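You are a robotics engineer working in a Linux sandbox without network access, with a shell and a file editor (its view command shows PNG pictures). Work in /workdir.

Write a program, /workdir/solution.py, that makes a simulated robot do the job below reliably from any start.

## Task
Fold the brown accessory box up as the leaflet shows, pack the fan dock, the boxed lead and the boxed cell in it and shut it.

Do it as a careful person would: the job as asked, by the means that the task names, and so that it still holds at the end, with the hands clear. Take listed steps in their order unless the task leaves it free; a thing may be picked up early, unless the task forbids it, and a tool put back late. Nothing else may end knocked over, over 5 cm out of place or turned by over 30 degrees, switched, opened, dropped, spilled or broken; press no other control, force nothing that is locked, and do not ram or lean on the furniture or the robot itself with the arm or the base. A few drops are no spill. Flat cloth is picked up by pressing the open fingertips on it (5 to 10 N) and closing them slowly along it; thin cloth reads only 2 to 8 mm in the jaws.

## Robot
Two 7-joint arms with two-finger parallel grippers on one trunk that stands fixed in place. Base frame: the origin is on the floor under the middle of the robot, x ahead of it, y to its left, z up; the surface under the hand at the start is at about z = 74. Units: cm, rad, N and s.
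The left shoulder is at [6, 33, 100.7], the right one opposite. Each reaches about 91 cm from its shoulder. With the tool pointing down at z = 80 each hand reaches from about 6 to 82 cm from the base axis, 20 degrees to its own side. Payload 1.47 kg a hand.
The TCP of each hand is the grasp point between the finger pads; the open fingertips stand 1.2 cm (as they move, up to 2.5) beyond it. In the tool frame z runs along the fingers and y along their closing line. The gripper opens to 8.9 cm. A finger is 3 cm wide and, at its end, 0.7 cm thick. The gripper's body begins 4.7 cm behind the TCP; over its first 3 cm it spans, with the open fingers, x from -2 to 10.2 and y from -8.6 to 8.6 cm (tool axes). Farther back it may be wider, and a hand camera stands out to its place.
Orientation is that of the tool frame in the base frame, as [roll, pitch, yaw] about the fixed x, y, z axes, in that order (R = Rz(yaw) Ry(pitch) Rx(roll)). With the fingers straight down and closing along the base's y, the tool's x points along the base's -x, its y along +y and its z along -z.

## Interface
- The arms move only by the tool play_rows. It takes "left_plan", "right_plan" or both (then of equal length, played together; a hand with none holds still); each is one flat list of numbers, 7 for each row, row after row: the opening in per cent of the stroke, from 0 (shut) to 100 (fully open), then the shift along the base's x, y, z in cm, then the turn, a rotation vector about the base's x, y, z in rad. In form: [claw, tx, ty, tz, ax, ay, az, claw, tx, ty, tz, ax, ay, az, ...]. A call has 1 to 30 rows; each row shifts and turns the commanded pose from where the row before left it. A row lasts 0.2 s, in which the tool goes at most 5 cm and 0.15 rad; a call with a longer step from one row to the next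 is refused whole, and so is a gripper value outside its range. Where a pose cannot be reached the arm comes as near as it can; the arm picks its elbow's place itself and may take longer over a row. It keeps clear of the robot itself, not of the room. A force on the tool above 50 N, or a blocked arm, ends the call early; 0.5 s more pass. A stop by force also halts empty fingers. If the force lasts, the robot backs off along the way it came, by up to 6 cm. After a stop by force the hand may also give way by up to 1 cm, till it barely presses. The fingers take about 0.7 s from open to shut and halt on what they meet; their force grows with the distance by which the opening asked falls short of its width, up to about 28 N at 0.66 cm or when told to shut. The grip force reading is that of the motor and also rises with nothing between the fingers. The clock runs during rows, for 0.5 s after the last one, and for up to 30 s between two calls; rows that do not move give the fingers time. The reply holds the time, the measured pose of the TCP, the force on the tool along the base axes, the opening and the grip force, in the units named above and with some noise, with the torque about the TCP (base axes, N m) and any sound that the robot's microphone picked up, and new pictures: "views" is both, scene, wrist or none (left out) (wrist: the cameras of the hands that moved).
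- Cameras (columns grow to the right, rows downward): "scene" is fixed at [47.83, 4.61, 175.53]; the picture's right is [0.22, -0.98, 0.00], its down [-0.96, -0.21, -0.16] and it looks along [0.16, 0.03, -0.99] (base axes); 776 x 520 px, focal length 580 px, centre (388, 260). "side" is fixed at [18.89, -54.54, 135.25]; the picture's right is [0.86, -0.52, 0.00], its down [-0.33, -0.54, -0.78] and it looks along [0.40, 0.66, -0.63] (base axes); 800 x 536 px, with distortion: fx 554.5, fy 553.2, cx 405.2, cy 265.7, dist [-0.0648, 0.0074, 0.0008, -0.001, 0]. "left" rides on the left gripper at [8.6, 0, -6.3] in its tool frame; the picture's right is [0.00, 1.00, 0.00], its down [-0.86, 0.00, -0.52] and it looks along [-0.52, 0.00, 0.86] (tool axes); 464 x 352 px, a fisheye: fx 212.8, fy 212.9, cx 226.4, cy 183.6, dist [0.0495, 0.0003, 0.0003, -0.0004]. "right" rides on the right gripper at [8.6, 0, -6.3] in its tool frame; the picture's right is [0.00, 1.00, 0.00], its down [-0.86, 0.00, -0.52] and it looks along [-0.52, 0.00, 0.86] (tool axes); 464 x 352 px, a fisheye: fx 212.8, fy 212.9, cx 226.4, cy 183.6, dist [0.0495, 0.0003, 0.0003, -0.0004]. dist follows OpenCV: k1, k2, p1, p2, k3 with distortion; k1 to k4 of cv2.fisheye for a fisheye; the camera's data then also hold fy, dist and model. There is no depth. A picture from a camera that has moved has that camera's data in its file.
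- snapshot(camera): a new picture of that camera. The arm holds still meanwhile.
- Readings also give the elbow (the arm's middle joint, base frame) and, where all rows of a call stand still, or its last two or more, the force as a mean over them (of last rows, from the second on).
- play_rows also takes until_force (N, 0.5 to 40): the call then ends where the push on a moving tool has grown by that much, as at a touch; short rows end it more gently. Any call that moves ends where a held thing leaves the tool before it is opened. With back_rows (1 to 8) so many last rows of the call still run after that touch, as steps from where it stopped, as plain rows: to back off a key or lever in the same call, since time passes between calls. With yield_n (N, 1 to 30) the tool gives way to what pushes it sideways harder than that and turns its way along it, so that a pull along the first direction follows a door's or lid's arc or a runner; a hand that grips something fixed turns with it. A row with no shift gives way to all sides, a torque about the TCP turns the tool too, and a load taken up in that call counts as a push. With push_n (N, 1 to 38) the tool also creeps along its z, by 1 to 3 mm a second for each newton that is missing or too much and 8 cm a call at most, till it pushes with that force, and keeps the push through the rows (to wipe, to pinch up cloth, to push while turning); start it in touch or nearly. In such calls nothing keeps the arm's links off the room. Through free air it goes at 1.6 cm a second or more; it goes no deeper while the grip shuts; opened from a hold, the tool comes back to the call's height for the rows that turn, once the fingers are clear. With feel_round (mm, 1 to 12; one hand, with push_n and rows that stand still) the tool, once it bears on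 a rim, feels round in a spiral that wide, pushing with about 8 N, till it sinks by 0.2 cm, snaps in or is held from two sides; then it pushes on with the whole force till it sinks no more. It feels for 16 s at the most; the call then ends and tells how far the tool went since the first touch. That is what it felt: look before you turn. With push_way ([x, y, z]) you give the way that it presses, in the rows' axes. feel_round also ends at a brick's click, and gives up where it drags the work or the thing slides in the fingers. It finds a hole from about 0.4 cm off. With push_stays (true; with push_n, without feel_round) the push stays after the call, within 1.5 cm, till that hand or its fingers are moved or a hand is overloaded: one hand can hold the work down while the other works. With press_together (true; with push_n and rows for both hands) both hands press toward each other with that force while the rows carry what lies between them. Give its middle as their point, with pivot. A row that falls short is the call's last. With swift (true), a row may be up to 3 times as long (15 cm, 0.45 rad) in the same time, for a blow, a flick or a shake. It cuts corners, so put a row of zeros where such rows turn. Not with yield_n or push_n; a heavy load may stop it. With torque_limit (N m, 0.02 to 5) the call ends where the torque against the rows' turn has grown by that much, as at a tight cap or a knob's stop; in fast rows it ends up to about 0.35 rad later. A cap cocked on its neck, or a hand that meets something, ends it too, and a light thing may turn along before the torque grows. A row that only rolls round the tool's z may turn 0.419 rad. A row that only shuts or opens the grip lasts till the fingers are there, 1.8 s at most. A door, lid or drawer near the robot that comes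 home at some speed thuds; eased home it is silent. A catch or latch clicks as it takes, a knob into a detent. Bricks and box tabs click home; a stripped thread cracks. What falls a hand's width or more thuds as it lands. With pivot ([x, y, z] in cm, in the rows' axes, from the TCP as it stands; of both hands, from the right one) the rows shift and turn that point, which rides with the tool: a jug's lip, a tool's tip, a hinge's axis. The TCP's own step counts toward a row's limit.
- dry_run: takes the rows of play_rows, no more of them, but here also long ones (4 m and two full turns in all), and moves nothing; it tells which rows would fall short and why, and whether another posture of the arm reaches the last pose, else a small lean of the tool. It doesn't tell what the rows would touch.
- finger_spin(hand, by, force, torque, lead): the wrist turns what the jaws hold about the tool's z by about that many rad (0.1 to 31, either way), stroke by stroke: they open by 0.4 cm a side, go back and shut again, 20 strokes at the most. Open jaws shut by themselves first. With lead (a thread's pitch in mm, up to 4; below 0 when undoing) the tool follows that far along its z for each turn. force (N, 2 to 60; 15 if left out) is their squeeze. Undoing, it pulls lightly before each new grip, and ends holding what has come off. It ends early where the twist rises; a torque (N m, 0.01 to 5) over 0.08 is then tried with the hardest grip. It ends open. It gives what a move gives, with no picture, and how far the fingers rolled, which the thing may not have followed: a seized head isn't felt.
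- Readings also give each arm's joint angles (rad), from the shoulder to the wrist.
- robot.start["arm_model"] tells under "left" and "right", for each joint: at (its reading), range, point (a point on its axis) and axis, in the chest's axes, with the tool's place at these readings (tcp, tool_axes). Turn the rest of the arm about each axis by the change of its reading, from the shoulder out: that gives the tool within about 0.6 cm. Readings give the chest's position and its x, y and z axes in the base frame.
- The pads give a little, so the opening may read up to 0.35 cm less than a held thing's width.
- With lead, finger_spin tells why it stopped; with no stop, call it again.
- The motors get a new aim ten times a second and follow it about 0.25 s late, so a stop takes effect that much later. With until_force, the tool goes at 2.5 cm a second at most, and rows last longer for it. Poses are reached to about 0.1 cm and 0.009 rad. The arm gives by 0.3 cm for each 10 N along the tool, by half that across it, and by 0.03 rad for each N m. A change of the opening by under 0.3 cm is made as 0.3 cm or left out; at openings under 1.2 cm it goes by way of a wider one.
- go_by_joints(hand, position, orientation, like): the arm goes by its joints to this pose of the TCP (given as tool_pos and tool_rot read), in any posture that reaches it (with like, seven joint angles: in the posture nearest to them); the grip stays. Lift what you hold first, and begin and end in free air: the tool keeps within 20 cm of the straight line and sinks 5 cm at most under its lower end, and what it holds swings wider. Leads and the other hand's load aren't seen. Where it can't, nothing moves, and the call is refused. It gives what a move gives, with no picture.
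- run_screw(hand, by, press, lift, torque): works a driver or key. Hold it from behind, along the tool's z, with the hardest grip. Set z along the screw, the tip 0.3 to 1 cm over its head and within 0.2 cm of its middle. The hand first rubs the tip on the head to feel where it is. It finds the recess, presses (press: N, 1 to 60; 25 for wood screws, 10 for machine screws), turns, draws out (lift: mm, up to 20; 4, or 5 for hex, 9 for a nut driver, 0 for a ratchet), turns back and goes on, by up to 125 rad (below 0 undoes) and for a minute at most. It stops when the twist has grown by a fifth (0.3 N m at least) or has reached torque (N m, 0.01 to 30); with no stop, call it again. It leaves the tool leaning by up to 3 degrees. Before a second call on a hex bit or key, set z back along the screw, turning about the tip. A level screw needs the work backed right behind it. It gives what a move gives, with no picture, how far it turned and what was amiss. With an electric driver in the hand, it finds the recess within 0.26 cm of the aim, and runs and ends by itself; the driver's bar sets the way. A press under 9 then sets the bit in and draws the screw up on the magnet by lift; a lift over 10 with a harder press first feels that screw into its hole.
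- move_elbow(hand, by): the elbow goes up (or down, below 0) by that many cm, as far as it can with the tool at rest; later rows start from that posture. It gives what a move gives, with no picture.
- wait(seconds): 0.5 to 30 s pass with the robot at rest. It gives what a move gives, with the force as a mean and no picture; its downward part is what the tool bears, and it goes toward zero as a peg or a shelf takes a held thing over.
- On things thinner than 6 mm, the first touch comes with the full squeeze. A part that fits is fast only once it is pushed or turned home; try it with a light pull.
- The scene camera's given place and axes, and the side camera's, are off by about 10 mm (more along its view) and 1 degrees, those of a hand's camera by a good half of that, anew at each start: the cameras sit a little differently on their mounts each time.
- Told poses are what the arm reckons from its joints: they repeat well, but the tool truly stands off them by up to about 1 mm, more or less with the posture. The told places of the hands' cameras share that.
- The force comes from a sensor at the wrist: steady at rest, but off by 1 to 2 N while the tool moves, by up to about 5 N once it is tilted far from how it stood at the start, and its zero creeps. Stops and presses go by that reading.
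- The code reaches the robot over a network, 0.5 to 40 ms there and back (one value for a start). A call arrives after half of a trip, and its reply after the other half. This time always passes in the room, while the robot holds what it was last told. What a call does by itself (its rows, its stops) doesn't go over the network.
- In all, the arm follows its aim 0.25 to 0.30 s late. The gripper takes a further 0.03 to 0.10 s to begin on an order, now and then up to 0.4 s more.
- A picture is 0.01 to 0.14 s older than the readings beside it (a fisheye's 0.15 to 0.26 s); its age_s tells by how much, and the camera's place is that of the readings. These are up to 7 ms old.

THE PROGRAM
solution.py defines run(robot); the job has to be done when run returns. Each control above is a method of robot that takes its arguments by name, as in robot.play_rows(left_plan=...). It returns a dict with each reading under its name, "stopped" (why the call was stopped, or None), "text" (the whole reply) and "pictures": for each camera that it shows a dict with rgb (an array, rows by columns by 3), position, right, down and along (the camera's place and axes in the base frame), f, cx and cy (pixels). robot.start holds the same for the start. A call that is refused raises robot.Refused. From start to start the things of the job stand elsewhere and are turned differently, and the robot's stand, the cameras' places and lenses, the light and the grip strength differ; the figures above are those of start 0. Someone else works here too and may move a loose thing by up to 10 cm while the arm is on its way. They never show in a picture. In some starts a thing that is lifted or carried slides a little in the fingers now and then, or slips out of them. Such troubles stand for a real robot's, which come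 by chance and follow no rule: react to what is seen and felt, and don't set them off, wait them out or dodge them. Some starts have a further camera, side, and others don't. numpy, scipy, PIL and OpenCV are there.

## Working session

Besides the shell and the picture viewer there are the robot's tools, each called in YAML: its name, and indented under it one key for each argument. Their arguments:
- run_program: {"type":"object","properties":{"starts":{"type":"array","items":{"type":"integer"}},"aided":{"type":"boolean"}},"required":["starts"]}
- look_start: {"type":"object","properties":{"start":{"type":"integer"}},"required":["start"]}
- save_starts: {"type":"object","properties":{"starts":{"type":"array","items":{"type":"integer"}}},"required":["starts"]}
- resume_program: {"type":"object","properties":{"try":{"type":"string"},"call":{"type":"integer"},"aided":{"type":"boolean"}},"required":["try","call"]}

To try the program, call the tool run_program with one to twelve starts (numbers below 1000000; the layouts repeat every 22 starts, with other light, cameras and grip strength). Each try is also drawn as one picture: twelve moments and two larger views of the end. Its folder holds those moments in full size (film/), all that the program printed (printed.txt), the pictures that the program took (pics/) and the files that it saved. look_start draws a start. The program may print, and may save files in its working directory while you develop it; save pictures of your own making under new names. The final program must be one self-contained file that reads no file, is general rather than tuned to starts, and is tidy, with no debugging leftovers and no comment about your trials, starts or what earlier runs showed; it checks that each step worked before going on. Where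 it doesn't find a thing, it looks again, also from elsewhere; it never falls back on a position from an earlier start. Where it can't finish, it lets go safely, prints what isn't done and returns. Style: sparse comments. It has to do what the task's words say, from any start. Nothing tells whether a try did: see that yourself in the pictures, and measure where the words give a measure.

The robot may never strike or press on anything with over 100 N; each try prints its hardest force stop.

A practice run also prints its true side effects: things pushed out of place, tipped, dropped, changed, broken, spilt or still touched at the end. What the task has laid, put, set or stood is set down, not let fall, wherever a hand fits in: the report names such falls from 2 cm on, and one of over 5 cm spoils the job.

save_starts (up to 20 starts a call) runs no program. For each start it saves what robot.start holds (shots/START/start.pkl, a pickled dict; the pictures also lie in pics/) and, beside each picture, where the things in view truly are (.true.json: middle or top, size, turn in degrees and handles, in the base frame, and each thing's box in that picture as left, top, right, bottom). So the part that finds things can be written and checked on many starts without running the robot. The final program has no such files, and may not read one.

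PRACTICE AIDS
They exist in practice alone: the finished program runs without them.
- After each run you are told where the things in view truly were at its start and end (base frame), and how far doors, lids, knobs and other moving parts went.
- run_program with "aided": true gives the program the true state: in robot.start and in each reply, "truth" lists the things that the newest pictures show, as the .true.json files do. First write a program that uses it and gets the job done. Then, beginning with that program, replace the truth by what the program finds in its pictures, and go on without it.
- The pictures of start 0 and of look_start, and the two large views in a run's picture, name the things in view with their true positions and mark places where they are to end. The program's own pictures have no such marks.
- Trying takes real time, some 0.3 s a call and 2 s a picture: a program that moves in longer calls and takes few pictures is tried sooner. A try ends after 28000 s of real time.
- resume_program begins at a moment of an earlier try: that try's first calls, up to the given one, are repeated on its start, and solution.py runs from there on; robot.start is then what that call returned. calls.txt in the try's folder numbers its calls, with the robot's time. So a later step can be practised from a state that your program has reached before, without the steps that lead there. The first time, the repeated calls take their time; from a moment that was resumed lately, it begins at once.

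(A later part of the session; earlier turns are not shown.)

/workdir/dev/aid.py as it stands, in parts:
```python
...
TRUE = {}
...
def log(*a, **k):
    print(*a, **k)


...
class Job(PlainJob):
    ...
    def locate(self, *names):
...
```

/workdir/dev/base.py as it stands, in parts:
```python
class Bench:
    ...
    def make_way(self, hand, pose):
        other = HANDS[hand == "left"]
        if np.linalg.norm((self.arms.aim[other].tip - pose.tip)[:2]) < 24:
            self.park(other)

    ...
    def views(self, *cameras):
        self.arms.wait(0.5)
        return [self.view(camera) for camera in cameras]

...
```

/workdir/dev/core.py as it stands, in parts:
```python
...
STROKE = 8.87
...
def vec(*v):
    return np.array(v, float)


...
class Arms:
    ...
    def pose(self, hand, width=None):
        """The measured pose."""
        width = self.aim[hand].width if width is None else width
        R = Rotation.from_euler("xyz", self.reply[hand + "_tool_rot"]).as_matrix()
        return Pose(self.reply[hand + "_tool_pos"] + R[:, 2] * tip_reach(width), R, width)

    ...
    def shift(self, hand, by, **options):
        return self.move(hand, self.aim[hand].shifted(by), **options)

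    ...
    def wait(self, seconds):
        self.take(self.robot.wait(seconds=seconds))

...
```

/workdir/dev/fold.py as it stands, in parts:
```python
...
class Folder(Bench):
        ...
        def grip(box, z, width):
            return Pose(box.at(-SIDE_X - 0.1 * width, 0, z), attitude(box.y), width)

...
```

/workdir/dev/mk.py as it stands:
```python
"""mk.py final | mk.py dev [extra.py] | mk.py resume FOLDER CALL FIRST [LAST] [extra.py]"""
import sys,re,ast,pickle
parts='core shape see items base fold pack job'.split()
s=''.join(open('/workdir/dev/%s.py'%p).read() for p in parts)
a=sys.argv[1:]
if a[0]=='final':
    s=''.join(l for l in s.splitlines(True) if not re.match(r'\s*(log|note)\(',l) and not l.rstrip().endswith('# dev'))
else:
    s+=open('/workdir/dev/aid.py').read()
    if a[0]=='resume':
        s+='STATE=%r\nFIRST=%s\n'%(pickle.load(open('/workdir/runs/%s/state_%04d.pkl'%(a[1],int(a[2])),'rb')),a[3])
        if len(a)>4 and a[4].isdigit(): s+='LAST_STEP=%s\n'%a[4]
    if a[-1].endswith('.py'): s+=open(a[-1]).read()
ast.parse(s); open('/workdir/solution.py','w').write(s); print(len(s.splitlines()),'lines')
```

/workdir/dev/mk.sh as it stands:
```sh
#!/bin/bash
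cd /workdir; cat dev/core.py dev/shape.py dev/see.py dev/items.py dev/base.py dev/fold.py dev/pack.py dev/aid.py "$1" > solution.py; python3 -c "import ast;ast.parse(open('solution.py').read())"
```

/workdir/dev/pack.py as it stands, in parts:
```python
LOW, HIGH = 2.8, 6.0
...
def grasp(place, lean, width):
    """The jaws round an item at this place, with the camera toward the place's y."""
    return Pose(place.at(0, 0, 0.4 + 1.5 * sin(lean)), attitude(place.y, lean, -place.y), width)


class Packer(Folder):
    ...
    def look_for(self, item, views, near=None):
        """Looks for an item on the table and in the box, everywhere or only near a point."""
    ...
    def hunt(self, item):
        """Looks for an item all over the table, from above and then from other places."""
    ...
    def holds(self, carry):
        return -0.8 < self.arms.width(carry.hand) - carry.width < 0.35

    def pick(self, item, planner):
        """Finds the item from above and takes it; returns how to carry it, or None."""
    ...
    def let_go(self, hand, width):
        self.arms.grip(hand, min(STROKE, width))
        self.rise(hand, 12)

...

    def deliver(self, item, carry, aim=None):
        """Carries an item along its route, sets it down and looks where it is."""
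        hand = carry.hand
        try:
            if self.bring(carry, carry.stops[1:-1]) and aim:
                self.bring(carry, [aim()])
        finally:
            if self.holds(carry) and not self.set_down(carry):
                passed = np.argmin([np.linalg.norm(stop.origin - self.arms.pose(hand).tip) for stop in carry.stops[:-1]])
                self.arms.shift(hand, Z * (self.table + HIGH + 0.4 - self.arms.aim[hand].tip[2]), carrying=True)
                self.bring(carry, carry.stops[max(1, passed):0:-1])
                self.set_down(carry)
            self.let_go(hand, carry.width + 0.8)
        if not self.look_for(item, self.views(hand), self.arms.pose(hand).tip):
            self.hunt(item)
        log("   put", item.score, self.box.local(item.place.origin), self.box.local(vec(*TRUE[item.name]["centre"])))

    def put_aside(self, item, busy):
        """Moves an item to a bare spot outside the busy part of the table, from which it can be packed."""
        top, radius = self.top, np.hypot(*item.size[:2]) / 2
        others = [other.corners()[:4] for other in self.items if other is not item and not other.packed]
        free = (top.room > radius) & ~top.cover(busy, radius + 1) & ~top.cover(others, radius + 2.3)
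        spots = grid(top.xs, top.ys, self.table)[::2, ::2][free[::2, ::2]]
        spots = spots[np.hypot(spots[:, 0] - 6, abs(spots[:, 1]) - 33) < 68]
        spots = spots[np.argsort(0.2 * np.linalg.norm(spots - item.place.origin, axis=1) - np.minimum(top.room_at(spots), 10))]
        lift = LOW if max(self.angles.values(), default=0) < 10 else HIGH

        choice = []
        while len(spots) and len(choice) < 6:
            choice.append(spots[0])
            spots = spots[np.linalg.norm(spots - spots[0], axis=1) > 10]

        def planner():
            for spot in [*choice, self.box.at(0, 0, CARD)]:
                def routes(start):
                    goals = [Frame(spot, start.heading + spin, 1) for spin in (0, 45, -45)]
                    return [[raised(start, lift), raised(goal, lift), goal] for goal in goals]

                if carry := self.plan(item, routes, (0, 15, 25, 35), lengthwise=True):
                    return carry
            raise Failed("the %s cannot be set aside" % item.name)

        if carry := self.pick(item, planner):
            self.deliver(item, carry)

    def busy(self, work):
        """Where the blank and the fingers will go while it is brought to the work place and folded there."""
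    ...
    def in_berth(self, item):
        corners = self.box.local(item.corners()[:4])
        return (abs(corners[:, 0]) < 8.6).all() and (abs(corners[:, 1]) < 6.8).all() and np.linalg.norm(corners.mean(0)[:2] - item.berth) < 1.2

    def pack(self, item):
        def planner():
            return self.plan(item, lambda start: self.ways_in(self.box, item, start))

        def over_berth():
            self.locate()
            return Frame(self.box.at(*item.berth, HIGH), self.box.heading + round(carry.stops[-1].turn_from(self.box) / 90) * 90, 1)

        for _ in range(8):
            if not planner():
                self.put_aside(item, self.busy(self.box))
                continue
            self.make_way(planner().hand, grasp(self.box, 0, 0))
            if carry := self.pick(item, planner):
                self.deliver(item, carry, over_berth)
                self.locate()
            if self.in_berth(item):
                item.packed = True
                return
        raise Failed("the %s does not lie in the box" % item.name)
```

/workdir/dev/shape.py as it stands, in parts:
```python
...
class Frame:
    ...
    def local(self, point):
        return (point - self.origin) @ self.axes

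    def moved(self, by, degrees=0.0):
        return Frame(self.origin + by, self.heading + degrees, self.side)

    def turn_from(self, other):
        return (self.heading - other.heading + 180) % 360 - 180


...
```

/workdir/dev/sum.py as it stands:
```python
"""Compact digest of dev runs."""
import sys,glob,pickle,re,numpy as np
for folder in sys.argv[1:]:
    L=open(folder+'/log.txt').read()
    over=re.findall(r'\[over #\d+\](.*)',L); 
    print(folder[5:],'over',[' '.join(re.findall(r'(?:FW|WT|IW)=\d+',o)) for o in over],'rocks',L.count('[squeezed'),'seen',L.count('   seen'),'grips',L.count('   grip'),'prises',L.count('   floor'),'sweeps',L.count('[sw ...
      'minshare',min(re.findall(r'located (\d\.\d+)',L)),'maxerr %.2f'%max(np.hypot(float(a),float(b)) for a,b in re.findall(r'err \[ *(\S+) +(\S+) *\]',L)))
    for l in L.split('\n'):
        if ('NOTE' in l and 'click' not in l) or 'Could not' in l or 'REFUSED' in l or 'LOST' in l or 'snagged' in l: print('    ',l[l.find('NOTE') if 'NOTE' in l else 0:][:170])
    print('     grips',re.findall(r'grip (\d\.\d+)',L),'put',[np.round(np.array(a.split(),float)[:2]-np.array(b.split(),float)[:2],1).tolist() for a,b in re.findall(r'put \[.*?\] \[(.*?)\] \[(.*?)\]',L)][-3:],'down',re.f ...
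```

run_program:
  starts: [205,206,207,208,209,210]
  aided: true

```text
start 205: the program ran to its end; ended at 922 s after 635 calls; force stops 0; side effects: none; picture: runs/077_start205/film.png
truly, at the start (base frame, cm): brown accessory box middle [65.7, 1.2, 74.1], turned 150.0 degrees; fan dock middle [76.1, 38.5, 75.0], turned -56.0 degrees; brown accessory box inside top [65.7, 1.0, 74.3], turned 150.0 degrees; boxed lead middle [65.8, 33.1, 74.9], turned -129.0 degrees; boxed cell middle [51.2, -45.5, 75.0], turned -28.0 degrees; brown accessory box right lid wing middle [45.7, -11.6, 74.1], turned to 0.0 degrees (shut 90.0, open 0.0); brown accessory box lid middle [55.4, -16.8, 74.1], turned to 0.0 degrees (shut 90.0, open 0.0); brown accessory box right back ear middle [50.0, -2.0, 74.1], turned to 0.0 degrees (shut 90.0, open 0.0); brown accessory box lid flap middle [50.6, -25.2, 74.1], turned to 0.0 degrees (shut 90.0, open 0.0); brown accessory box back wall middle [60.5, -8.1, 74.1], turned to -0.0 degrees (shut 90.0, open 0.0); brown accessory box right front ear middle [60.6, 16.5, 74.1], turned to -0.0 degrees (shut 90.0, open 0.0); brown accessory box right side middle [55.2, 7.2, 74.1], turned to 0.0 degrees (shut 90.0, open 0.0); brown accessory box left lid wing middle [64.9, -22.6, 74.1], turned to 0.0 degrees (shut 90.0, open 0.0); brown accessory box left back ear middle [71.0, -14.0, 74.1], turned to 0.0 degrees (shut 90.0, open 0.0); brown accessory box front wall middle [71.0, 10.4, 74.1], turned to -0.0 degrees (shut 90.0, open 0.0); brown accessory box wall top middle [72.4, 12.8, 74.1], turned to -0.0 degrees (shut 90.0, open 0.0)
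truly, at the end (base frame, cm): brown accessory box middle [53.0, 5.9, 74.1], turned -180.0 degrees; fan dock middle [57.6, 5.9, 75.3], turned -90.0 degrees; brown accessory box inside top [53.0, 5.8, 74.3], turned -180.0 degrees; boxed lead middle [49.8, 8.1, 75.2], turned -180.0 degrees; boxed cell middle [49.9, 3.2, 75.3], turned 1.0 degrees; brown accessory box wall top middle [53.0, 13.8, 79.1], turned to 81.1 degrees (shut 90.0, open 0.0); brown accessory box right front ear middle [46.2, 13.7, 76.6], turned to 89.6 degrees (shut 90.0, open 0.0); brown accessory box front wall middle [53.0, 14.1, 76.6], turned to 89.5 degrees (shut 90.0, open 0.0); brown accessory box inner wall middle [53.0, 13.4, 76.7], turned to 97.9 degrees (shut 90.0, open 0.0); brown accessory box lid flap middle [53.0, 13.0, 77.0], turned to 87.0 degrees (shut 90.0, open 0.0); brown accessory box left front ear middle [59.7, 13.8, 76.6], turned to 89.6 degrees (shut 90.0, open 0.0); brown accessory box right side middle [43.3, 5.9, 76.6], turned to 89.5 degrees (shut 90.0, open 0.0); brown accessory box right lid wing middle [44.0, 5.5, 77.1], turned to 97.1 degrees (shut 90.0, open 0.0); brown accessory box lid middle [53.0, 5.2, 79.0], turned to 92.7 degrees (shut 90.0, open 0.0); brown accessory box back wall middle [53.1, -2.3, 76.6], turned to 87.6 degrees (shut 90.0, open 0.0); brown accessory box left lid wing middle [62.0, 5.6, 77.1], turned to 96.3 degrees (shut 90.0, open 0.0)
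truly, parts that move: brown accessory box right lid wing turns from 90 (shut) to 0 (open) degrees: 0 at the start, 0 to 163.5 on the way, 97.1 at the end; brown accessory box lid turns from 90 (shut) to 0 (open) degrees: 0 at the start, -0.7 to 92.7 on the way, 92.7 at the end; brown accessory box right back ear turns from 90 (shut) to 0 (open) degrees: 0 at the start, -2.7 to 156.3 on the way, 90.5 at the end; brown accessory box lid flap turns from 90 (shut) to 0 (open) degrees: 0 at the start, -0.1 to 141.5 on the way, 87 at the end; brown accessory box back wall turns from 90 (shut) to 0 (open) degrees: -0 at the start, -0.2 to 90.6 on the way, 87.6 at the end; brown accessory box right front ear turns from 90 (shut) to 0 (open) degrees: -0 at the start, -2.7 to 136.1 on the way, 89.6 at the end; brown accessory box right side turns from 90 (shut) to 0 (open) degrees: 0 at the start, 0 to 135.8 on the way, 89.5 at the end; brown accessory box left lid wing turns from 90 (shut) to 0 (open) degrees: 0 at the start, 0 to 162.4 on the way, 96.3 at the end
The box is folded, packed and shut.

start 206: the program ran to its end; ended at 947 s after 670 calls; force stops 0; side effects: none; picture: runs/077_start206/film.png
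truly, at the start (base frame, cm): brown accessory box middle [62.6, -5.9, 74.1], turned 158.0 degrees; fan dock middle [73.3, 19.4, 75.0], turned -164.0 degrees; brown accessory box inside top [62.5, -6.0, 74.3], turned 158.0 degrees; boxed lead middle [60.6, 25.2, 74.9], turned 132.0 degrees; boxed cell middle [57.6, -43.3, 75.0], turned 158.0 degrees; brown accessory box right front ear middle [55.4, 8.6, 74.1], turned to -0.0 degrees (shut 90.0, open 0.0); brown accessory box right lid wing middle [44.4, -21.2, 74.1], turned to 0.0 degrees (shut 90.0, open 0.0); brown accessory box right side middle [51.4, -1.3, 74.1], turned to 0.0 degrees (shut 90.0, open 0.0); brown accessory box inner wall middle [68.7, 9.1, 74.1], turned to -0.0 degrees (shut 90.0, open 0.0); brown accessory box wall top middle [67.6, 6.6, 74.1], turned to -0.0 degrees (shut 90.0, open 0.0); brown accessory box right back ear middle [47.4, -11.1, 74.1], turned to 0.0 degrees (shut 90.0, open 0.0); brown accessory box front wall middle [66.6, 4.0, 74.1], turned to -0.0 degrees (shut 90.0, open 0.0); brown accessory box lid middle [54.8, -25.1, 74.1], turned to 0.0 degrees (shut 90.0, open 0.0); brown accessory box lid flap middle [51.2, -34.0, 74.1], turned to 0.0 degrees (shut 90.0, open 0.0); brown accessory box back wall middle [58.6, -15.7, 74.1], turned to -0.0 degrees (shut 90.0, open 0.0); brown accessory box left lid wing middle [64.9, -29.5, 74.1], turned to 0.0 degrees (shut 90.0, open 0.0)
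truly, at the end (base frame, cm): brown accessory box middle [53.0, 5.8, 74.1], turned 180.0 degrees; fan dock middle [57.7, 5.7, 75.3], turned -180.0 degrees; brown accessory box inside top [53.0, 5.6, 74.3], turned 180.0 degrees; boxed lead middle [49.9, 8.4, 75.2], turned 179.0 degrees; boxed cell middle [50.2, 3.1, 75.3], turned 179.0 degrees; brown accessory box right front ear middle [46.3, 13.7, 76.6], turned to 89.6 degrees (shut 90.0, open 0.0); brown accessory box wall top middle [53.1, 13.6, 79.1], turned to 82.1 degrees (shut 90.0, open 0.0); brown accessory box front wall middle [53.1, 14.0, 76.6], turned to 89.5 degrees (shut 90.0, open 0.0); brown accessory box inner wall middle [53.1, 13.3, 76.7], turned to 97.0 degrees (shut 90.0, open 0.0); brown accessory box lid flap middle [53.1, 12.8, 76.9], turned to 86.8 degrees (shut 90.0, open 0.0); brown accessory box left front ear middle [59.8, 13.6, 76.6], turned to 89.6 degrees (shut 90.0, open 0.0); brown accessory box right side middle [43.3, 5.8, 76.6], turned to 89.5 degrees (shut 90.0, open 0.0); brown accessory box right lid wing middle [44.1, 5.4, 77.1], turned to 97.9 degrees (shut 90.0, open 0.0); brown accessory box lid middle [53.0, 5.1, 79.0], turned to 92.9 degrees (shut 90.0, open 0.0); brown accessory box right back ear middle [46.1, -2.0, 76.6], turned to 89.7 degrees (shut 90.0, open 0.0); brown accessory box back wall middle [53.0, -2.5, 76.6], turned to 87.5 degrees (shut 90.0, open 0.0)
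truly, parts that move: brown accessory box right front ear turns from 90 (shut) to 0 (open) degrees: -0 at the start, -5.8 to 133.4 on the way, 89.6 at the end; brown accessory box right lid wing turns from 90 (shut) to 0 (open) degrees: 0 at the start, 0 to 164.8 on the way, 97.9 at the end; brown accessory box right side turns from 90 (shut) to 0 (open) degrees: 0 at the start, 0 to 137.3 on the way, 89.5 at the end; brown accessory box inner wall turns from 90 (shut) to 0 (open) degrees: -0 at the start, -2.3 to 101.7 on the way, 97 at the end; brown accessory box wall top turns from 90 (shut) to 0 (open) degrees: -0 at the start, -0 to 128.3 on the way, 82.1 at the end; brown accessory box right back ear turns from 90 (shut) to 0 (open) degrees: 0 at the start, -5.8 to 157 on the way, 89.7 at the end; brown accessory box front wall turns from 90 (shut) to 0 (open) degrees: -0 at the start, -0 to 91 on the way, 89.5 at the end; brown accessory box lid turns from 90 (shut) to 0 (open) degrees: 0 at the start, -0.8 to 93 on the way, 92.9 at the end
The box is folded, packed and shut.

start 207: the program ran to its end; ended at 1093 s after 741 calls; force stops 0; side effects: none; picture: runs/077_start207/film.png
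truly, at the start (base frame, cm): brown accessory box middle [57.1, -2.6, 74.1], turned -156.0 degrees; fan dock middle [77.0, 12.2, 75.0], turned -94.0 degrees; brown accessory box inside top [57.2, -2.8, 74.3], turned -156.0 degrees; boxed lead middle [68.4, 21.2, 74.9], turned 92.0 degrees; boxed cell middle [82.4, -46.3, 75.0], turned 103.0 degrees; brown accessory box inner wall middle [50.4, 12.1, 74.1], turned to -0.0 degrees (shut 90.0, open 0.0); brown accessory box wall top middle [51.6, 9.6, 74.1], turned to -0.0 degrees (shut 90.0, open 0.0); brown accessory box right back ear middle [50.5, -17.2, 74.1], turned to 0.0 degrees (shut 90.0, open 0.0); brown accessory box right side middle [46.1, -7.6, 74.1], turned to 0.0 degrees (shut 90.0, open 0.0); brown accessory box front wall middle [52.7, 7.1, 74.1], turned to -0.0 degrees (shut 90.0, open 0.0); brown accessory box right front ear middle [41.7, 2.2, 74.1], turned to -0.0 degrees (shut 90.0, open 0.0); brown accessory box right lid wing middle [55.7, -26.4, 74.1], turned to 0.0 degrees (shut 90.0, open 0.0); brown accessory box back wall middle [61.5, -12.3, 74.1], turned to -0.0 degrees (shut 90.0, open 0.0); brown accessory box left front ear middle [63.7, 12.2, 74.1], turned to -0.0 degrees (shut 90.0, open 0.0); brown accessory box lid middle [65.7, -21.5, 74.1], turned to 0.0 degrees (shut 90.0, open 0.0); brown accessory box left side middle [68.2, 2.4, 74.1], turned to 0.0 degrees (shut 90.0, open 0.0)
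truly, at the end (base frame, cm): brown accessory box middle [53.5, 5.9, 74.1], turned 180.0 degrees; fan dock middle [58.2, 5.8, 75.3], turned -90.0 degrees; brown accessory box inside top [53.5, 5.7, 74.3], turned 180.0 degrees; boxed lead middle [50.3, 8.4, 75.2], turned 179.0 degrees; boxed cell middle [50.5, 3.1, 75.3], turned 179.0 degrees; brown accessory box right front ear middle [46.8, 13.7, 76.6], turned to 89.6 degrees (shut 90.0, open 0.0); brown accessory box wall top middle [53.5, 13.7, 79.1], turned to 82.3 degrees (shut 90.0, open 0.0); brown accessory box front wall middle [53.5, 14.1, 76.6], turned to 89.5 degrees (shut 90.0, open 0.0); brown accessory box inner wall middle [53.5, 13.3, 76.7], turned to 96.8 degrees (shut 90.0, open 0.0); brown accessory box lid flap middle [53.5, 12.9, 76.8], turned to 86.5 degrees (shut 90.0, open 0.0); brown accessory box left front ear middle [60.3, 13.7, 76.6], turned to 89.6 degrees (shut 90.0, open 0.0); brown accessory box right side middle [43.8, 5.9, 76.6], turned to 89.5 degrees (shut 90.0, open 0.0); brown accessory box right lid wing middle [44.5, 5.5, 77.1], turned to 96.2 degrees (shut 90.0, open 0.0); brown accessory box lid middle [53.5, 5.2, 78.9], turned to 93.3 degrees (shut 90.0, open 0.0); brown accessory box right back ear middle [46.5, -1.9, 76.6], turned to 89.4 degrees (shut 90.0, open 0.0); brown accessory box back wall middle [53.4, -2.4, 76.6], turned to 87.5 degrees (shut 90.0, open 0.0)
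truly, parts that move: brown accessory box inner wall turns from 90 (shut) to 0 (open) degrees: -0 at the start, -1 to 108.7 on the way, 96.8 at the end; brown accessory box wall top turns from 90 (shut) to 0 (open) degrees: -0 at the start, -0 to 125.5 on the way, 82.3 at the end; brown accessory box right back ear turns from 90 (shut) to 0 (open) degrees: 0 at the start, -2.3 to 155.9 on the way, 89.4 at the end; brown accessory box right side turns from 90 (shut) to 0 (open) degrees: 0 at the start, 0 to 135.5 on the way, 89.5 at the end; brown accessory box front wall turns from 90 (shut) to 0 (open) degrees: -0 at the start, -0 to 91.2 on the way, 89.5 at the end; brown accessory box right front ear turns from 90 (shut) to 0 (open) degrees: -0 at the start, -2.3 to 134.8 on the way, 89.6 at the end; brown accessory box right lid wing turns from 90 (shut) to 0 (open) degrees: 0 at the start, 0 to 161.9 on the way, 96.2 at the end; brown accessory box back wall turns from 90 (shut) to 0 (open) degrees: -0 at the start, -0.3 to 90.6 on the way, 87.5 at the end
The box is folded, packed and shut.

start 208: the program ran to its end; ended at 1033 s after 702 calls; force stops 0; side effects: none; picture: runs/077_start208/film.png
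truly, at the start (base frame, cm): brown accessory box middle [53.2, 15.7, 74.1], turned 157.0 degrees; fan dock middle [49.6, 37.2, 75.0], turned -28.0 degrees; brown accessory box inside top [53.2, 15.5, 74.3], turned 157.0 degrees; boxed lead middle [49.6, 47.5, 74.9], turned 10.0 degrees; boxed cell middle [54.0, -35.3, 75.0], turned 10.0 degrees; brown accessory box lid middle [45.1, -3.4, 74.1], turned to -0.0 degrees (shut 90.0, open 0.0); brown accessory box back wall middle [49.1, 5.9, 74.1], turned to -0.0 degrees (shut 90.0, open 0.0); brown accessory box left lid wing middle [55.2, -8.0, 74.1], turned to 0.0 degrees (shut 90.0, open 0.0); brown accessory box left back ear middle [60.2, 1.2, 74.1], turned to 0.0 degrees (shut 90.0, open 0.0); brown accessory box lid flap middle [41.4, -12.3, 74.1], turned to 0.0 degrees (shut 90.0, open 0.0); brown accessory box right lid wing middle [34.8, 0.6, 74.1], turned to 0.0 degrees (shut 90.0, open 0.0); brown accessory box right back ear middle [38.0, 10.7, 74.1], turned to 0.0 degrees (shut 90.0, open 0.0); brown accessory box right front ear middle [46.3, 30.3, 74.1], turned to -0.0 degrees (shut 90.0, open 0.0); brown accessory box left side middle [64.4, 10.9, 74.1], turned to 0.0 degrees (shut 90.0, open 0.0); brown accessory box right side middle [42.1, 20.4, 74.1], turned to 0.0 degrees (shut 90.0, open 0.0); brown accessory box wall top middle [58.5, 28.0, 74.1], turned to -0.0 degrees (shut 90.0, open 0.0)
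truly, at the end (base frame, cm): brown accessory box middle [51.6, 5.9, 74.1], turned -180.0 degrees; fan dock middle [56.3, 5.8, 75.3], turned 0.0 degrees; brown accessory box inside top [51.6, 5.8, 74.3], turned -180.0 degrees; boxed lead middle [48.7, 8.4, 75.2], turned 0.0 degrees; boxed cell middle [48.4, 3.1, 75.3], turned 0.0 degrees; brown accessory box wall top middle [51.6, 13.8, 79.1], turned to 80.9 degrees (shut 90.0, open 0.0); brown accessory box right front ear middle [44.8, 13.7, 76.6], turned to 89.6 degrees (shut 90.0, open 0.0); brown accessory box front wall middle [51.6, 14.1, 76.6], turned to 89.5 degrees (shut 90.0, open 0.0); brown accessory box inner wall middle [51.6, 13.4, 76.7], turned to 98.2 degrees (shut 90.0, open 0.0); brown accessory box lid flap middle [51.6, 13.0, 77.1], turned to 87.5 degrees (shut 90.0, open 0.0); brown accessory box left front ear middle [58.3, 13.8, 76.6], turned to 89.6 degrees (shut 90.0, open 0.0); brown accessory box right side middle [41.9, 5.9, 76.6], turned to 89.5 degrees (shut 90.0, open 0.0); brown accessory box lid middle [51.6, 5.2, 79.1], turned to 92.2 degrees (shut 90.0, open 0.0); brown accessory box back wall middle [51.7, -2.3, 76.6], turned to 87.5 degrees (shut 90.0, open 0.0); brown accessory box left lid wing middle [60.5, 5.6, 77.2], turned to 98.4 degrees (shut 90.0, open 0.0); brown accessory box left side middle [61.3, 6.0, 76.6], turned to 89.5 degrees (shut 90.0, open 0.0)
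truly, parts that move: brown accessory box lid turns from 90 (shut) to 0 (open) degrees: -0 at the start, -0.6 to 92.2 on the way, 92.2 at the end; brown accessory box back wall turns from 90 (shut) to 0 (open) degrees: -0 at the start, -0.2 to 90.6 on the way, 87.5 at the end; brown accessory box left lid wing turns from 90 (shut) to 0 (open) degrees: 0 at the start, 0 to 164.1 on the way, 98.4 at the end; brown accessory box left back ear turns from 90 (shut) to 0 (open) degrees: 0 at the start, -1.2 to 157.3 on the way, 90 at the end; brown accessory box lid flap turns from 90 (shut) to 0 (open) degrees: 0 at the start, 0 to 142.1 on the way, 87.5 at the end; brown accessory box right lid wing turns from 90 (shut) to 0 (open) degrees: 0 at the start, 0 to 162.6 on the way, 96.6 at the end; brown accessory box right back ear turns from 90 (shut) to 0 (open) degrees: 0 at the start, -5.4 to 158 on the way, 90.2 at the end; brown accessory box right front ear turns from 90 (shut) to 0 (open) degrees: -0 at the start, -5.4 to 135.6 on the way, 89.6 at the end
The box is folded, packed and shut.

start 209: the program ran to its end; ended at 996 s after 672 calls; force stops 0; side effects: none; picture: runs/077_start209/film.png
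truly, at the start (base frame, cm): brown accessory box middle [51.3, 11.1, 74.1], turned -171.0 degrees; fan dock middle [61.6, 39.8, 75.0], turned -37.0 degrees; brown accessory box inside top [51.3, 10.9, 74.3], turned -171.0 degrees; boxed lead middle [41.6, 34.7, 74.9], turned 26.0 degrees; boxed cell middle [73.6, -28.8, 75.0], turned 151.0 degrees; brown accessory box right back ear middle [41.0, -1.3, 74.1], turned to 0.0 degrees (shut 90.0, open 0.0); brown accessory box right lid wing middle [43.6, -11.4, 74.1], turned to 0.0 degrees (shut 90.0, open 0.0); brown accessory box right side middle [39.3, 9.2, 74.1], turned to 0.0 degrees (shut 90.0, open 0.0); brown accessory box back wall middle [52.9, 0.6, 74.1], turned to -0.0 degrees (shut 90.0, open 0.0); brown accessory box lid middle [54.5, -9.4, 74.1], turned to 0.0 degrees (shut 90.0, open 0.0); brown accessory box right front ear middle [37.7, 19.8, 74.1], turned to -0.0 degrees (shut 90.0, open 0.0); brown accessory box lid flap middle [56.0, -19.0, 74.1], turned to 0.0 degrees (shut 90.0, open 0.0); brown accessory box left back ear middle [64.9, 2.5, 74.1], turned to 0.0 degrees (shut 90.0, open 0.0); brown accessory box front wall middle [49.6, 21.6, 74.1], turned to -0.0 degrees (shut 90.0, open 0.0); brown accessory box left lid wing middle [65.5, -8.0, 74.1], turned to 0.0 degrees (shut 90.0, open 0.0); brown accessory box left side middle [63.3, 12.9, 74.1], turned to 0.0 degrees (shut 90.0, open 0.0)
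truly, at the end (base frame, cm): brown accessory box middle [49.5, 6.1, 74.1], turned -179.0 degrees; fan dock middle [54.3, 6.1, 75.3], turned 1.0 degrees; brown accessory box inside top [49.5, 6.0, 74.3], turned -179.0 degrees; boxed lead middle [46.7, 8.4, 75.2], turned 1.0 degrees; boxed cell middle [46.5, 3.1, 75.3], turned -179.0 degrees; brown accessory box wall top middle [49.4, 14.0, 79.1], turned to 81.4 degrees (shut 90.0, open 0.0); brown accessory box right front ear middle [42.6, 13.8, 76.6], turned to 89.6 degrees (shut 90.0, open 0.0); brown accessory box front wall middle [49.4, 14.3, 76.6], turned to 89.5 degrees (shut 90.0, open 0.0); brown accessory box inner wall middle [49.4, 13.6, 76.7], turned to 97.7 degrees (shut 90.0, open 0.0); brown accessory box lid flap middle [49.4, 13.2, 77.0], turned to 87.1 degrees (shut 90.0, open 0.0); brown accessory box left front ear middle [56.1, 14.1, 76.6], turned to 89.6 degrees (shut 90.0, open 0.0); brown accessory box lid middle [49.6, 5.4, 79.0], turned to 92.6 degrees (shut 90.0, open 0.0); brown accessory box right side middle [39.9, 5.9, 76.6], turned to 89.5 degrees (shut 90.0, open 0.0); brown accessory box left lid wing middle [58.5, 6.0, 77.2], turned to 96.8 degrees (shut 90.0, open 0.0); brown accessory box left side middle [59.2, 6.4, 76.6], turned to 89.6 degrees (shut 90.0, open 0.0); brown accessory box back wall middle [49.7, -2.1, 76.6], turned to 87.5 degrees (shut 90.0, open 0.0)
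truly, parts that move: brown accessory box right back ear turns from 90 (shut) to 0 (open) degrees: 0 at the start, -5.9 to 157.5 on the way, 90.3 at the end; brown accessory box right lid wing turns from 90 (shut) to 0 (open) degrees: 0 at the start, 0 to 165.6 on the way, 98.5 at the end; brown accessory box right side turns from 90 (shut) to 0 (open) degrees: 0 at the start, 0 to 137.4 on the way, 89.5 at the end; brown accessory box back wall turns from 90 (shut) to 0 (open) degrees: -0 at the start, -0.2 to 90.6 on the way, 87.5 at the end; brown accessory box lid turns from 90 (shut) to 0 (open) degrees: 0 at the start, -0.7 to 92.6 on the way, 92.6 at the end; brown accessory box right front ear turns from 90 (shut) to 0 (open) degrees: -0 at the start, -6 to 134.5 on the way, 89.6 at the end; brown accessory box lid flap turns from 90 (shut) to 0 (open) degrees: 0 at the start, -0.1 to 141.4 on the way, 87.1 at the end; brown accessory box left back ear turns from 90 (shut) to 0 (open) degrees: 0 at the start, -2.5 to 159 on the way, 90.5 at the end
The box is folded, packed and shut.

start 210: the program ran to its end; ended at 995 s after 677 calls; force stops 0; side effects: none; picture: runs/077_start210/film.png
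truly, at the start (base frame, cm): brown accessory box middle [62.7, 8.6, 74.1], turned -171.0 degrees; fan dock middle [74.4, 31.8, 75.0], turned 18.0 degrees; brown accessory box inside top [62.8, 8.4, 74.3], turned -171.0 degrees; boxed lead middle [57.5, 45.1, 74.9], turned 125.0 degrees; boxed cell middle [74.3, -31.0, 75.0], turned 99.0 degrees; brown accessory box lid flap middle [67.4, -21.4, 74.1], turned to 0.0 degrees (shut 90.0, open 0.0); brown accessory box lid middle [66.0, -11.9, 74.1], turned to 0.0 degrees (shut 90.0, open 0.0); brown accessory box right lid wing middle [55.0, -13.9, 74.1], turned to 0.0 degrees (shut 90.0, open 0.0); brown accessory box left lid wing middle [77.0, -10.5, 74.1], turned to 0.0 degrees (shut 90.0, open 0.0); brown accessory box back wall middle [64.4, -1.9, 74.1], turned to -0.0 degrees (shut 90.0, open 0.0); brown accessory box right back ear middle [52.4, -3.7, 74.1], turned to 0.0 degrees (shut 90.0, open 0.0); brown accessory box left back ear middle [76.3, 0.0, 74.1], turned to 0.0 degrees (shut 90.0, open 0.0); box leaflet middle [92.3, -4.6, 87.3], turned -87.0 degrees; brown accessory box right side middle [50.8, 6.7, 74.1], turned to 0.0 degrees (shut 90.0, open 0.0); brown accessory box right front ear middle [49.1, 17.3, 74.1], turned to -0.0 degrees (shut 90.0, open 0.0); brown accessory box left side middle [74.7, 10.5, 74.1], turned to 0.0 degrees (shut 90.0, open 0.0)
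truly, at the end (base frame, cm): brown accessory box middle [53.5, 6.0, 74.1], turned -180.0 degrees; fan dock middle [58.2, 5.8, 75.3], turned 0.0 degrees; brown accessory box inside top [53.5, 5.8, 74.3], turned -180.0 degrees; boxed lead middle [50.3, 8.4, 75.2], turned -179.0 degrees; boxed cell middle [50.2, 3.1, 75.3], turned -180.0 degrees; brown accessory box right front ear middle [46.7, 13.7, 76.6], turned to 89.6 degrees (shut 90.0, open 0.0); brown accessory box wall top middle [53.4, 13.8, 79.1], turned to 81.1 degrees (shut 90.0, open 0.0); brown accessory box front wall middle [53.4, 14.1, 76.6], turned to 89.5 degrees (shut 90.0, open 0.0); brown accessory box inner wall middle [53.4, 13.4, 76.7], turned to 98.0 degrees (shut 90.0, open 0.0); brown accessory box lid flap middle [53.4, 13.0, 76.9], turned to 86.7 degrees (shut 90.0, open 0.0); brown accessory box left front ear middle [60.2, 13.8, 76.6], turned to 89.6 degrees (shut 90.0, open 0.0); brown accessory box right side middle [43.8, 5.9, 76.6], turned to 89.5 degrees (shut 90.0, open 0.0); brown accessory box right lid wing middle [44.5, 5.5, 77.1], turned to 96.6 degrees (shut 90.0, open 0.0); brown accessory box lid middle [53.5, 5.2, 79.0], turned to 93.0 degrees (shut 90.0, open 0.0); brown accessory box right back ear middle [46.6, -2.0, 76.6], turned to 89.4 degrees (shut 90.0, open 0.0); brown accessory box back wall middle [53.6, -2.3, 76.6], turned to 87.5 degrees (shut 90.0, open 0.0)
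truly, parts that move: brown accessory box lid flap turns from 90 (shut) to 0 (open) degrees: 0 at the start, -0.1 to 140 on the way, 86.7 at the end; brown accessory box lid turns from 90 (shut) to 0 (open) degrees: 0 at the start, -0.6 to 93 on the way, 93 at the end; brown accessory box right lid wing turns from 90 (shut) to 0 (open) degrees: 0 at the start, 0 to 162.6 on the way, 96.6 at the end; brown accessory box left lid wing turns from 90 (shut) to 0 (open) degrees: 0 at the start, 0 to 165.7 on the way, 98.3 at the end; brown accessory box back wall turns from 90 (shut) to 0 (open) degrees: -0 at the start, -0.2 to 90.6 on the way, 87.5 at the end; brown accessory box right back ear turns from 90 (shut) to 0 (open) degrees: 0 at the start, -3.5 to 155.5 on the way, 89.4 at the end; brown accessory box left back ear turns from 90 (shut) to 0 (open) degrees: 0 at the start, -2.5 to 158.3 on the way, 89.4 at the end; brown accessory box right side turns from 90 (shut) to 0 (open) degrees: 0 at the start, 0 to 136.2 on the way, 89.5 at the end
The box is folded, packed and shut.
```

```bash
cd /workdir && python3 dev/sum.py runs/077*
```

```text
077_start205 over ['FW=9 WT=127 IW=12'] rocks 2 seen 3 grips 3 prises 6 sweeps 5 holds 7 minshare 0.77 maxerr 0.38
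     grips ['5.4', '4.32', '2.59'] put [[-0.1, 0.2], [-0.0, 0.0], [-0.1, -0.1]] down ['-0.11', '-0.07', '1.00']
077_start206 over ['FW=10 WT=128 IW=10'] rocks 2 seen 5 grips 5 prises 6 sweeps 5 holds 7 minshare 0.84 maxerr 0.28
     grips ['5.41', '4.32', '5.41', '4.32', '2.6'] put [[-0.1, 0.1], [-0.0, 0.1], [-0.2, -0.1]] down ['-0.48', '-0.35', '-0.16', '0.15', '0.18']
077_start207 over ['FW=8 WT=126 IW=13'] rocks 2 seen 9 grips 9 prises 6 sweeps 5 holds 7 minshare 0.82 maxerr 0.34
        brought 3.2 LOST stopped in row 22 (right hand): the held thing left the tool; the commanded pose is now the measured one
        brought 1.4 LOST stopped in row 15 (right hand): the held thing left the tool; the commanded pose is now the measured one
     grips ['5.4', '4.32', '4.32', '7.4', '5.4', '4.32', '4.32', '2.6', '2.6'] put [[-0.1, -0.0], [-0.0, 0.0], [0.0, -0.0]] down ['-0.28', '0.07', '-0.38', '-0.34', '0.09', '0.20', '0.16']
077_start208 over ['FW=9 WT=128 IW=11'] rocks 3 seen 5 grips 5 prises 7 sweeps 6 holds 7 minshare 0.83 maxerr 0.24
        floor -0.05 True snagged   floor -0.01 True (-0.05 -0.10 7 6) (-0.11 -0.15 14 8) (-0.20 -0.18 19 6)   top [-16.2  -1.1   7.7] [prised #452] 51.4 6.0 -179 t0 nW=41
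     grips ['5.41', '2.6', '5.41', '4.32', '2.6'] put [[-0.3, -0.1], [-0.0, -0.2], [0.0, -0.0]] down ['-0.22', '-0.14', '-0.15', '0.24', '0.15']
077_start209 over ['FW=9 WT=129 IW=10'] rocks 4 seen 4 grips 4 prises 6 sweeps 5 holds 7 minshare 0.88 maxerr 0.33
     grips ['4.32', '5.4', '4.32', '2.59'] put [[-0.3, -0.1], [-0.1, -0.1], [-0.1, -0.0]] down ['-0.30', '-0.20', '0.05', '0.26']
077_start210 over ['FW=5 WT=125 IW=11'] rocks 3 seen 6 grips 5 prises 6 sweeps 5 holds 7 minshare 0.80 maxerr 0.22
     grips ['4.19', '5.39', '5.39', '4.31', '2.6'] put [[-0.3, -0.0], [-0.0, -0.1], [0.1, -0.1]] down ['-0.36', '0.07', '-0.01', '0.16']
```

```bash
cd /workdir; sed -n '/== make room/,/== raise the near/p' runs/077_start207/log.txt | cut -c1-200; sed -n '/== pack the fan/,/== shut/p' runs/077_start207/log.txt | cut -c1-200; echo; sed -n '/== pack the boxed cell/,/== shut/p' runs/077_start205/log.txt | cut -c1-200
```

```text
== make room
   seen fan dock [0.73 0.83 0.81] [ 0.13  0.11 -0.97] ('left', 5.4, 15)
   grip 5.4 [-0.3 -0.2 -0.2]
   brought 5.4 
   down -0.28 [-0.5 -0.3  1.1] 5.4
   put [0.71 0.84 0.84] [28.64 25.19  0.  ] [28.5  25.17  0.97]
   seen boxed lead [0.9  0.92 0.11] [ 0.   -0.02 -0.87] ('left', 4.4, 0)
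   grip 4.32 [-0.4  0.1 -1.1]
   brought 4.32 
   down 0.07 [-0.5  0.4 -0.1] 4.32
   put [0.76 0.95 0.15] [0.  0.  0.3] [0.01 0.02 1.17]
   seen boxed lead [0.75 0.92 0.12] [-0.01  0.07 -0.87] ('right', 4.4, 0)
   grip 4.32 [-0.1  0.1 -0.5]
   brought 4.32 
   down -0.38 [-1.1 -0.1  1.3] 4.32
   put [0.85 0.9  0.11] [ -0.46 -40.03   0.  ] [ -0.41 -40.01   0.87]
   seen boxed cell [0.9  0.86 0.2 ] [ 0.06 -0.03 -0.97] ('right', 7.4, 15)
   grip 7.4 [ 0.1  0.  -0.7]
   brought 7.4 
   down -0.34 [ 0.1 -0.3 -0.7] 7.4
   put [0.88 0.88 0.24] [ -7.2  -49.63   0.  ] [ -7.26 -49.65   0.97]
== raise the near side
== pack the fan dock
   located 0.96 err [-0.    0.03] 0.2 BW 46/91 [look #553]  
   seen fan dock [0.65 0.85 0.85] [ 0.08  0.09 -0.97] ('left', 5.4, 0)
   grip 5.4 [-0.3 -0.7 -1.2]
   brought 5.4 
   located 0.96 err [-0.03 -0.02] 0.1 [look #568]  BW=44
   brought 5.4 
   down 0.09 [-0.4 -1.2 -0.9] 5.4
   put [0.39 0.88 0.75] [4.45 0.17 0.3 ] [ 4.73 -0.02  1.27]
   located 1.02 err [-0.07 -0.06] 0.1 [look #579]  
== pack the boxed lead
   located 0.98 err [-0.06 -0.06] 0.1 [look #583]  
   seen boxed lead [0.92 0.86 0.2 ] [-0.1  -0.04 -0.87] ('right', 4.4, 0)
   grip 4.32 [0.1 0.  0.4]
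   brought 3.2 LOST stopped in row 22 (right hand): the held thing left the tool; the commanded pose is now the measured one
   put [0.9  0.71 0.05] [ 15.6  -38.09   0.  ] [ 15.58 -38.06   0.87]
   located 1.08 err [0.26 0.14] -0.3 [look #604]  
   seen boxed lead [0.89 0.73 0.2 ] [ 0.12 -0.13 -0.87] ('right', 4.4, 0)
   grip 4.32 [ 0.1 -0.1  0.9]
   brought 4.32 
   located 0.91 err [0.19 0.1 ] -0.2 [look #619] 53.4 5.9 180 t0 
   brought 4.32 
   down 0.20 [ 0.5 -0.1  1.3] 4.32
   put [0.95 0.85 0.2 ] [-3.42  2.27  0.3 ] [-3.31  2.28  1.17]
   located 0.91 err [0.2  0.08] -0.3 [look #630]  
== pack the boxed cell
   located 0.90 err [0.19 0.08] -0.3 [look #634]  
   seen boxed cell [0.89 0.9  0.25] [-0.02 -0.04 -0.97] ('right', 2.6, 0)
   grip 2.6 [0.  0.  1.1]
   brought 1.4 LOST stopped in row 15 (right hand): the held thing left the tool; the commanded pose is now the measured one
   put [0.9  0.88 0.24] [ 16.02 -44.42   0.  ] [ 16.06 -44.43   0.97]
   located 1.05 err [0.19 0.1 ] -0.2 [look #653]  
   seen boxed cell [0.89 0.79 0.25] [-0.01 -0.   -0.97] ('right', 2.6, 0)
   grip 2.6 [0.4 0.  1.2]
   brought 2.6 
   located 0.95 err [0.23 0.1 ] -0.2 [look #665]  
   brought 2.6 
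   down 0.16 [0.1 0.  1.2] 2.6
   put [0.93 0.94 0.22] [-3.17 -2.98  0.3 ] [-3.2  -2.93  1.27]
   located 0.90 err [0.17 0.13] -0.2 [look #676]  
== shut the box

== pack the boxed cell
   located 0.97 err [-0.16  0.02] -0.0 [look #541]  
   seen boxed cell [0.81 0.73 0.17] [-0.25 -0.04 -0.96] ('right', 2.6, 0)
   grip 2.59 [-0.7 -0.1  0.2]
   brought 2.59 
   located 0.95 err [0.01 0.13] 0.1 [look #559]  
   brought 2.59 
   down 1.00 [-0.4 -0.3  0.6] 2.59
   put [0.91 0.88 0.13] [-3.37 -2.93  0.3 ] [-3.23 -2.81  1.26]
   located 0.97 err [-0.13  0.15] -0.0 [look #570]  
== shut the box
```

View /workdir/runs/077_start207/film.png

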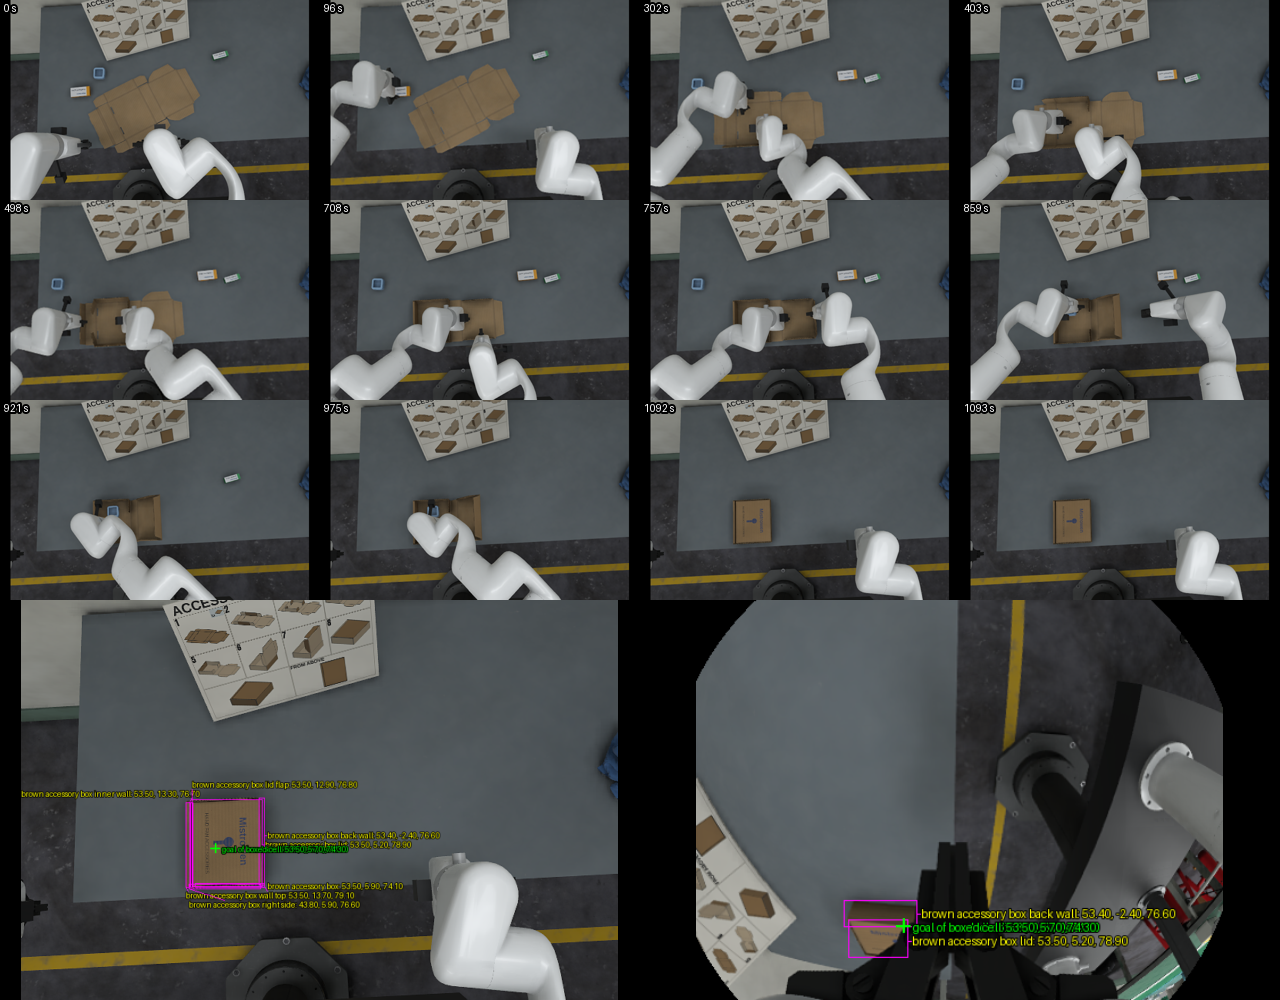

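```bash
cd /workdir && python3 - <<'E'
s=open('dev/pack.py').read()
a=s.index("    def deliver(self, item, carry, aim=None):")
b=s.index("    def put_aside(")
s=s[:a]+'''    def deliver(self, item, carry, aim=None):
        """Carries an item along its route, sets it down and looks where it is; False if it was lost on the way."""
        hand = carry.hand
        try:
            if self.bring(carry, carry.stops[1:-1]) and aim:
                self.bring(carry, [aim()])
        finally:
            if self.holds(carry) and not self.set_down(carry):
                passed = np.argmin([np.linalg.norm(stop.origin - self.arms.pose(hand).tip) for stop in carry.stops[:-1]])
                self.arms.shift(hand, Z * (self.table + HIGH + 0.4 - self.arms.aim[hand].tip[2]), carrying=True)
                self.bring(carry, carry.stops[max(1, passed):0:-1])
                self.set_down(carry)
            kept = self.holds(carry)
            self.let_go(hand, carry.width + 0.8)
        if not self.look_for(item, self.views(hand), self.arms.pose(hand).tip):
            self.hunt(item)
        log("   put", item.score, self.box.local(item.place.origin), self.box.local(vec(*TRUE[item.name]["centre"])), TRUE[item.name].get("tilt"))
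        return kept

'''+s[b:]
s=s.replace('''        for _ in range(8):
            if not planner():
                self.put_aside(item, self.busy(self.box))
                continue
            self.make_way(planner().hand, grasp(self.box, 0, 0))
            if carry := self.pick(item, planner):
                self.deliver(item, carry, over_berth)
                self.locate()
            if self.in_berth(item):
''','''        for attempt in range(8):
            if not planner():
                self.put_aside(item, self.busy(self.box))
                continue
            self.make_way(planner().hand, grasp(self.box, 0, 0))
            carry = self.pick(item, planner)
            set_down = carry and self.deliver(item, carry, over_berth)
            self.locate()
            if self.in_berth(item) and (set_down or attempt > 3):
''')
open('dev/pack.py','w').write(s)
E
cat > tmp/drop.py <<'E'

OldJob = Job
class Job(OldJob):
    """Practice only: lets each item go once, at a share of the leg over the wall."""
    def bring(self, carry, stops):
        name = {5.4: "fan dock", 4.4: "boxed lead"}.get(carry.width, "boxed cell")
        if name in DROP and len(stops) > 2:
            k = DROP.pop(name)
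            a, b = stops[-2:]
            mid = a.moved(k * (b.origin - a.origin), k * b.turn_from(a))
            OldJob.bring(self, carry, [*stops[:-1], mid])
            print("   DROP", name, self.box.local(mid.origin))
            self.arms.grip(carry.hand, min(STROKE, carry.width + 1.5))
            self.arms.wait(1)
            self.arms.shift(carry.hand, 2 * Z)
            self.arms.grip(carry.hand, carry.width - 1.2)
            return False
        return OldJob.bring(self, carry, stops)
E
grep -A1 "== pack the fan" runs/077_start205/log.txt; grep -B1 "== pack the fan" runs/077_start205/log.txt
```

```text
== pack the fan dock
   located 0.94 err [-0.23  0.12] 0.1 BW 47/91 [look #481]  
   located 0.95 err [-0.24  0.11] 0.2 BW 47/91 [look #477] 53.0 5.9 -180 t0 LID=4
== pack the fan dock
```

```bash
cd /workdir && (cat tmp/drop.py; echo 'DROP = {"fan dock": 1.0, "boxed lead": 0.85, "boxed cell": 0.8}') > tmp/x3.py && python3 dev/mk.py resume 077_start205 477 9 11 tmp/x3.py
```

```text
1713 lines
```

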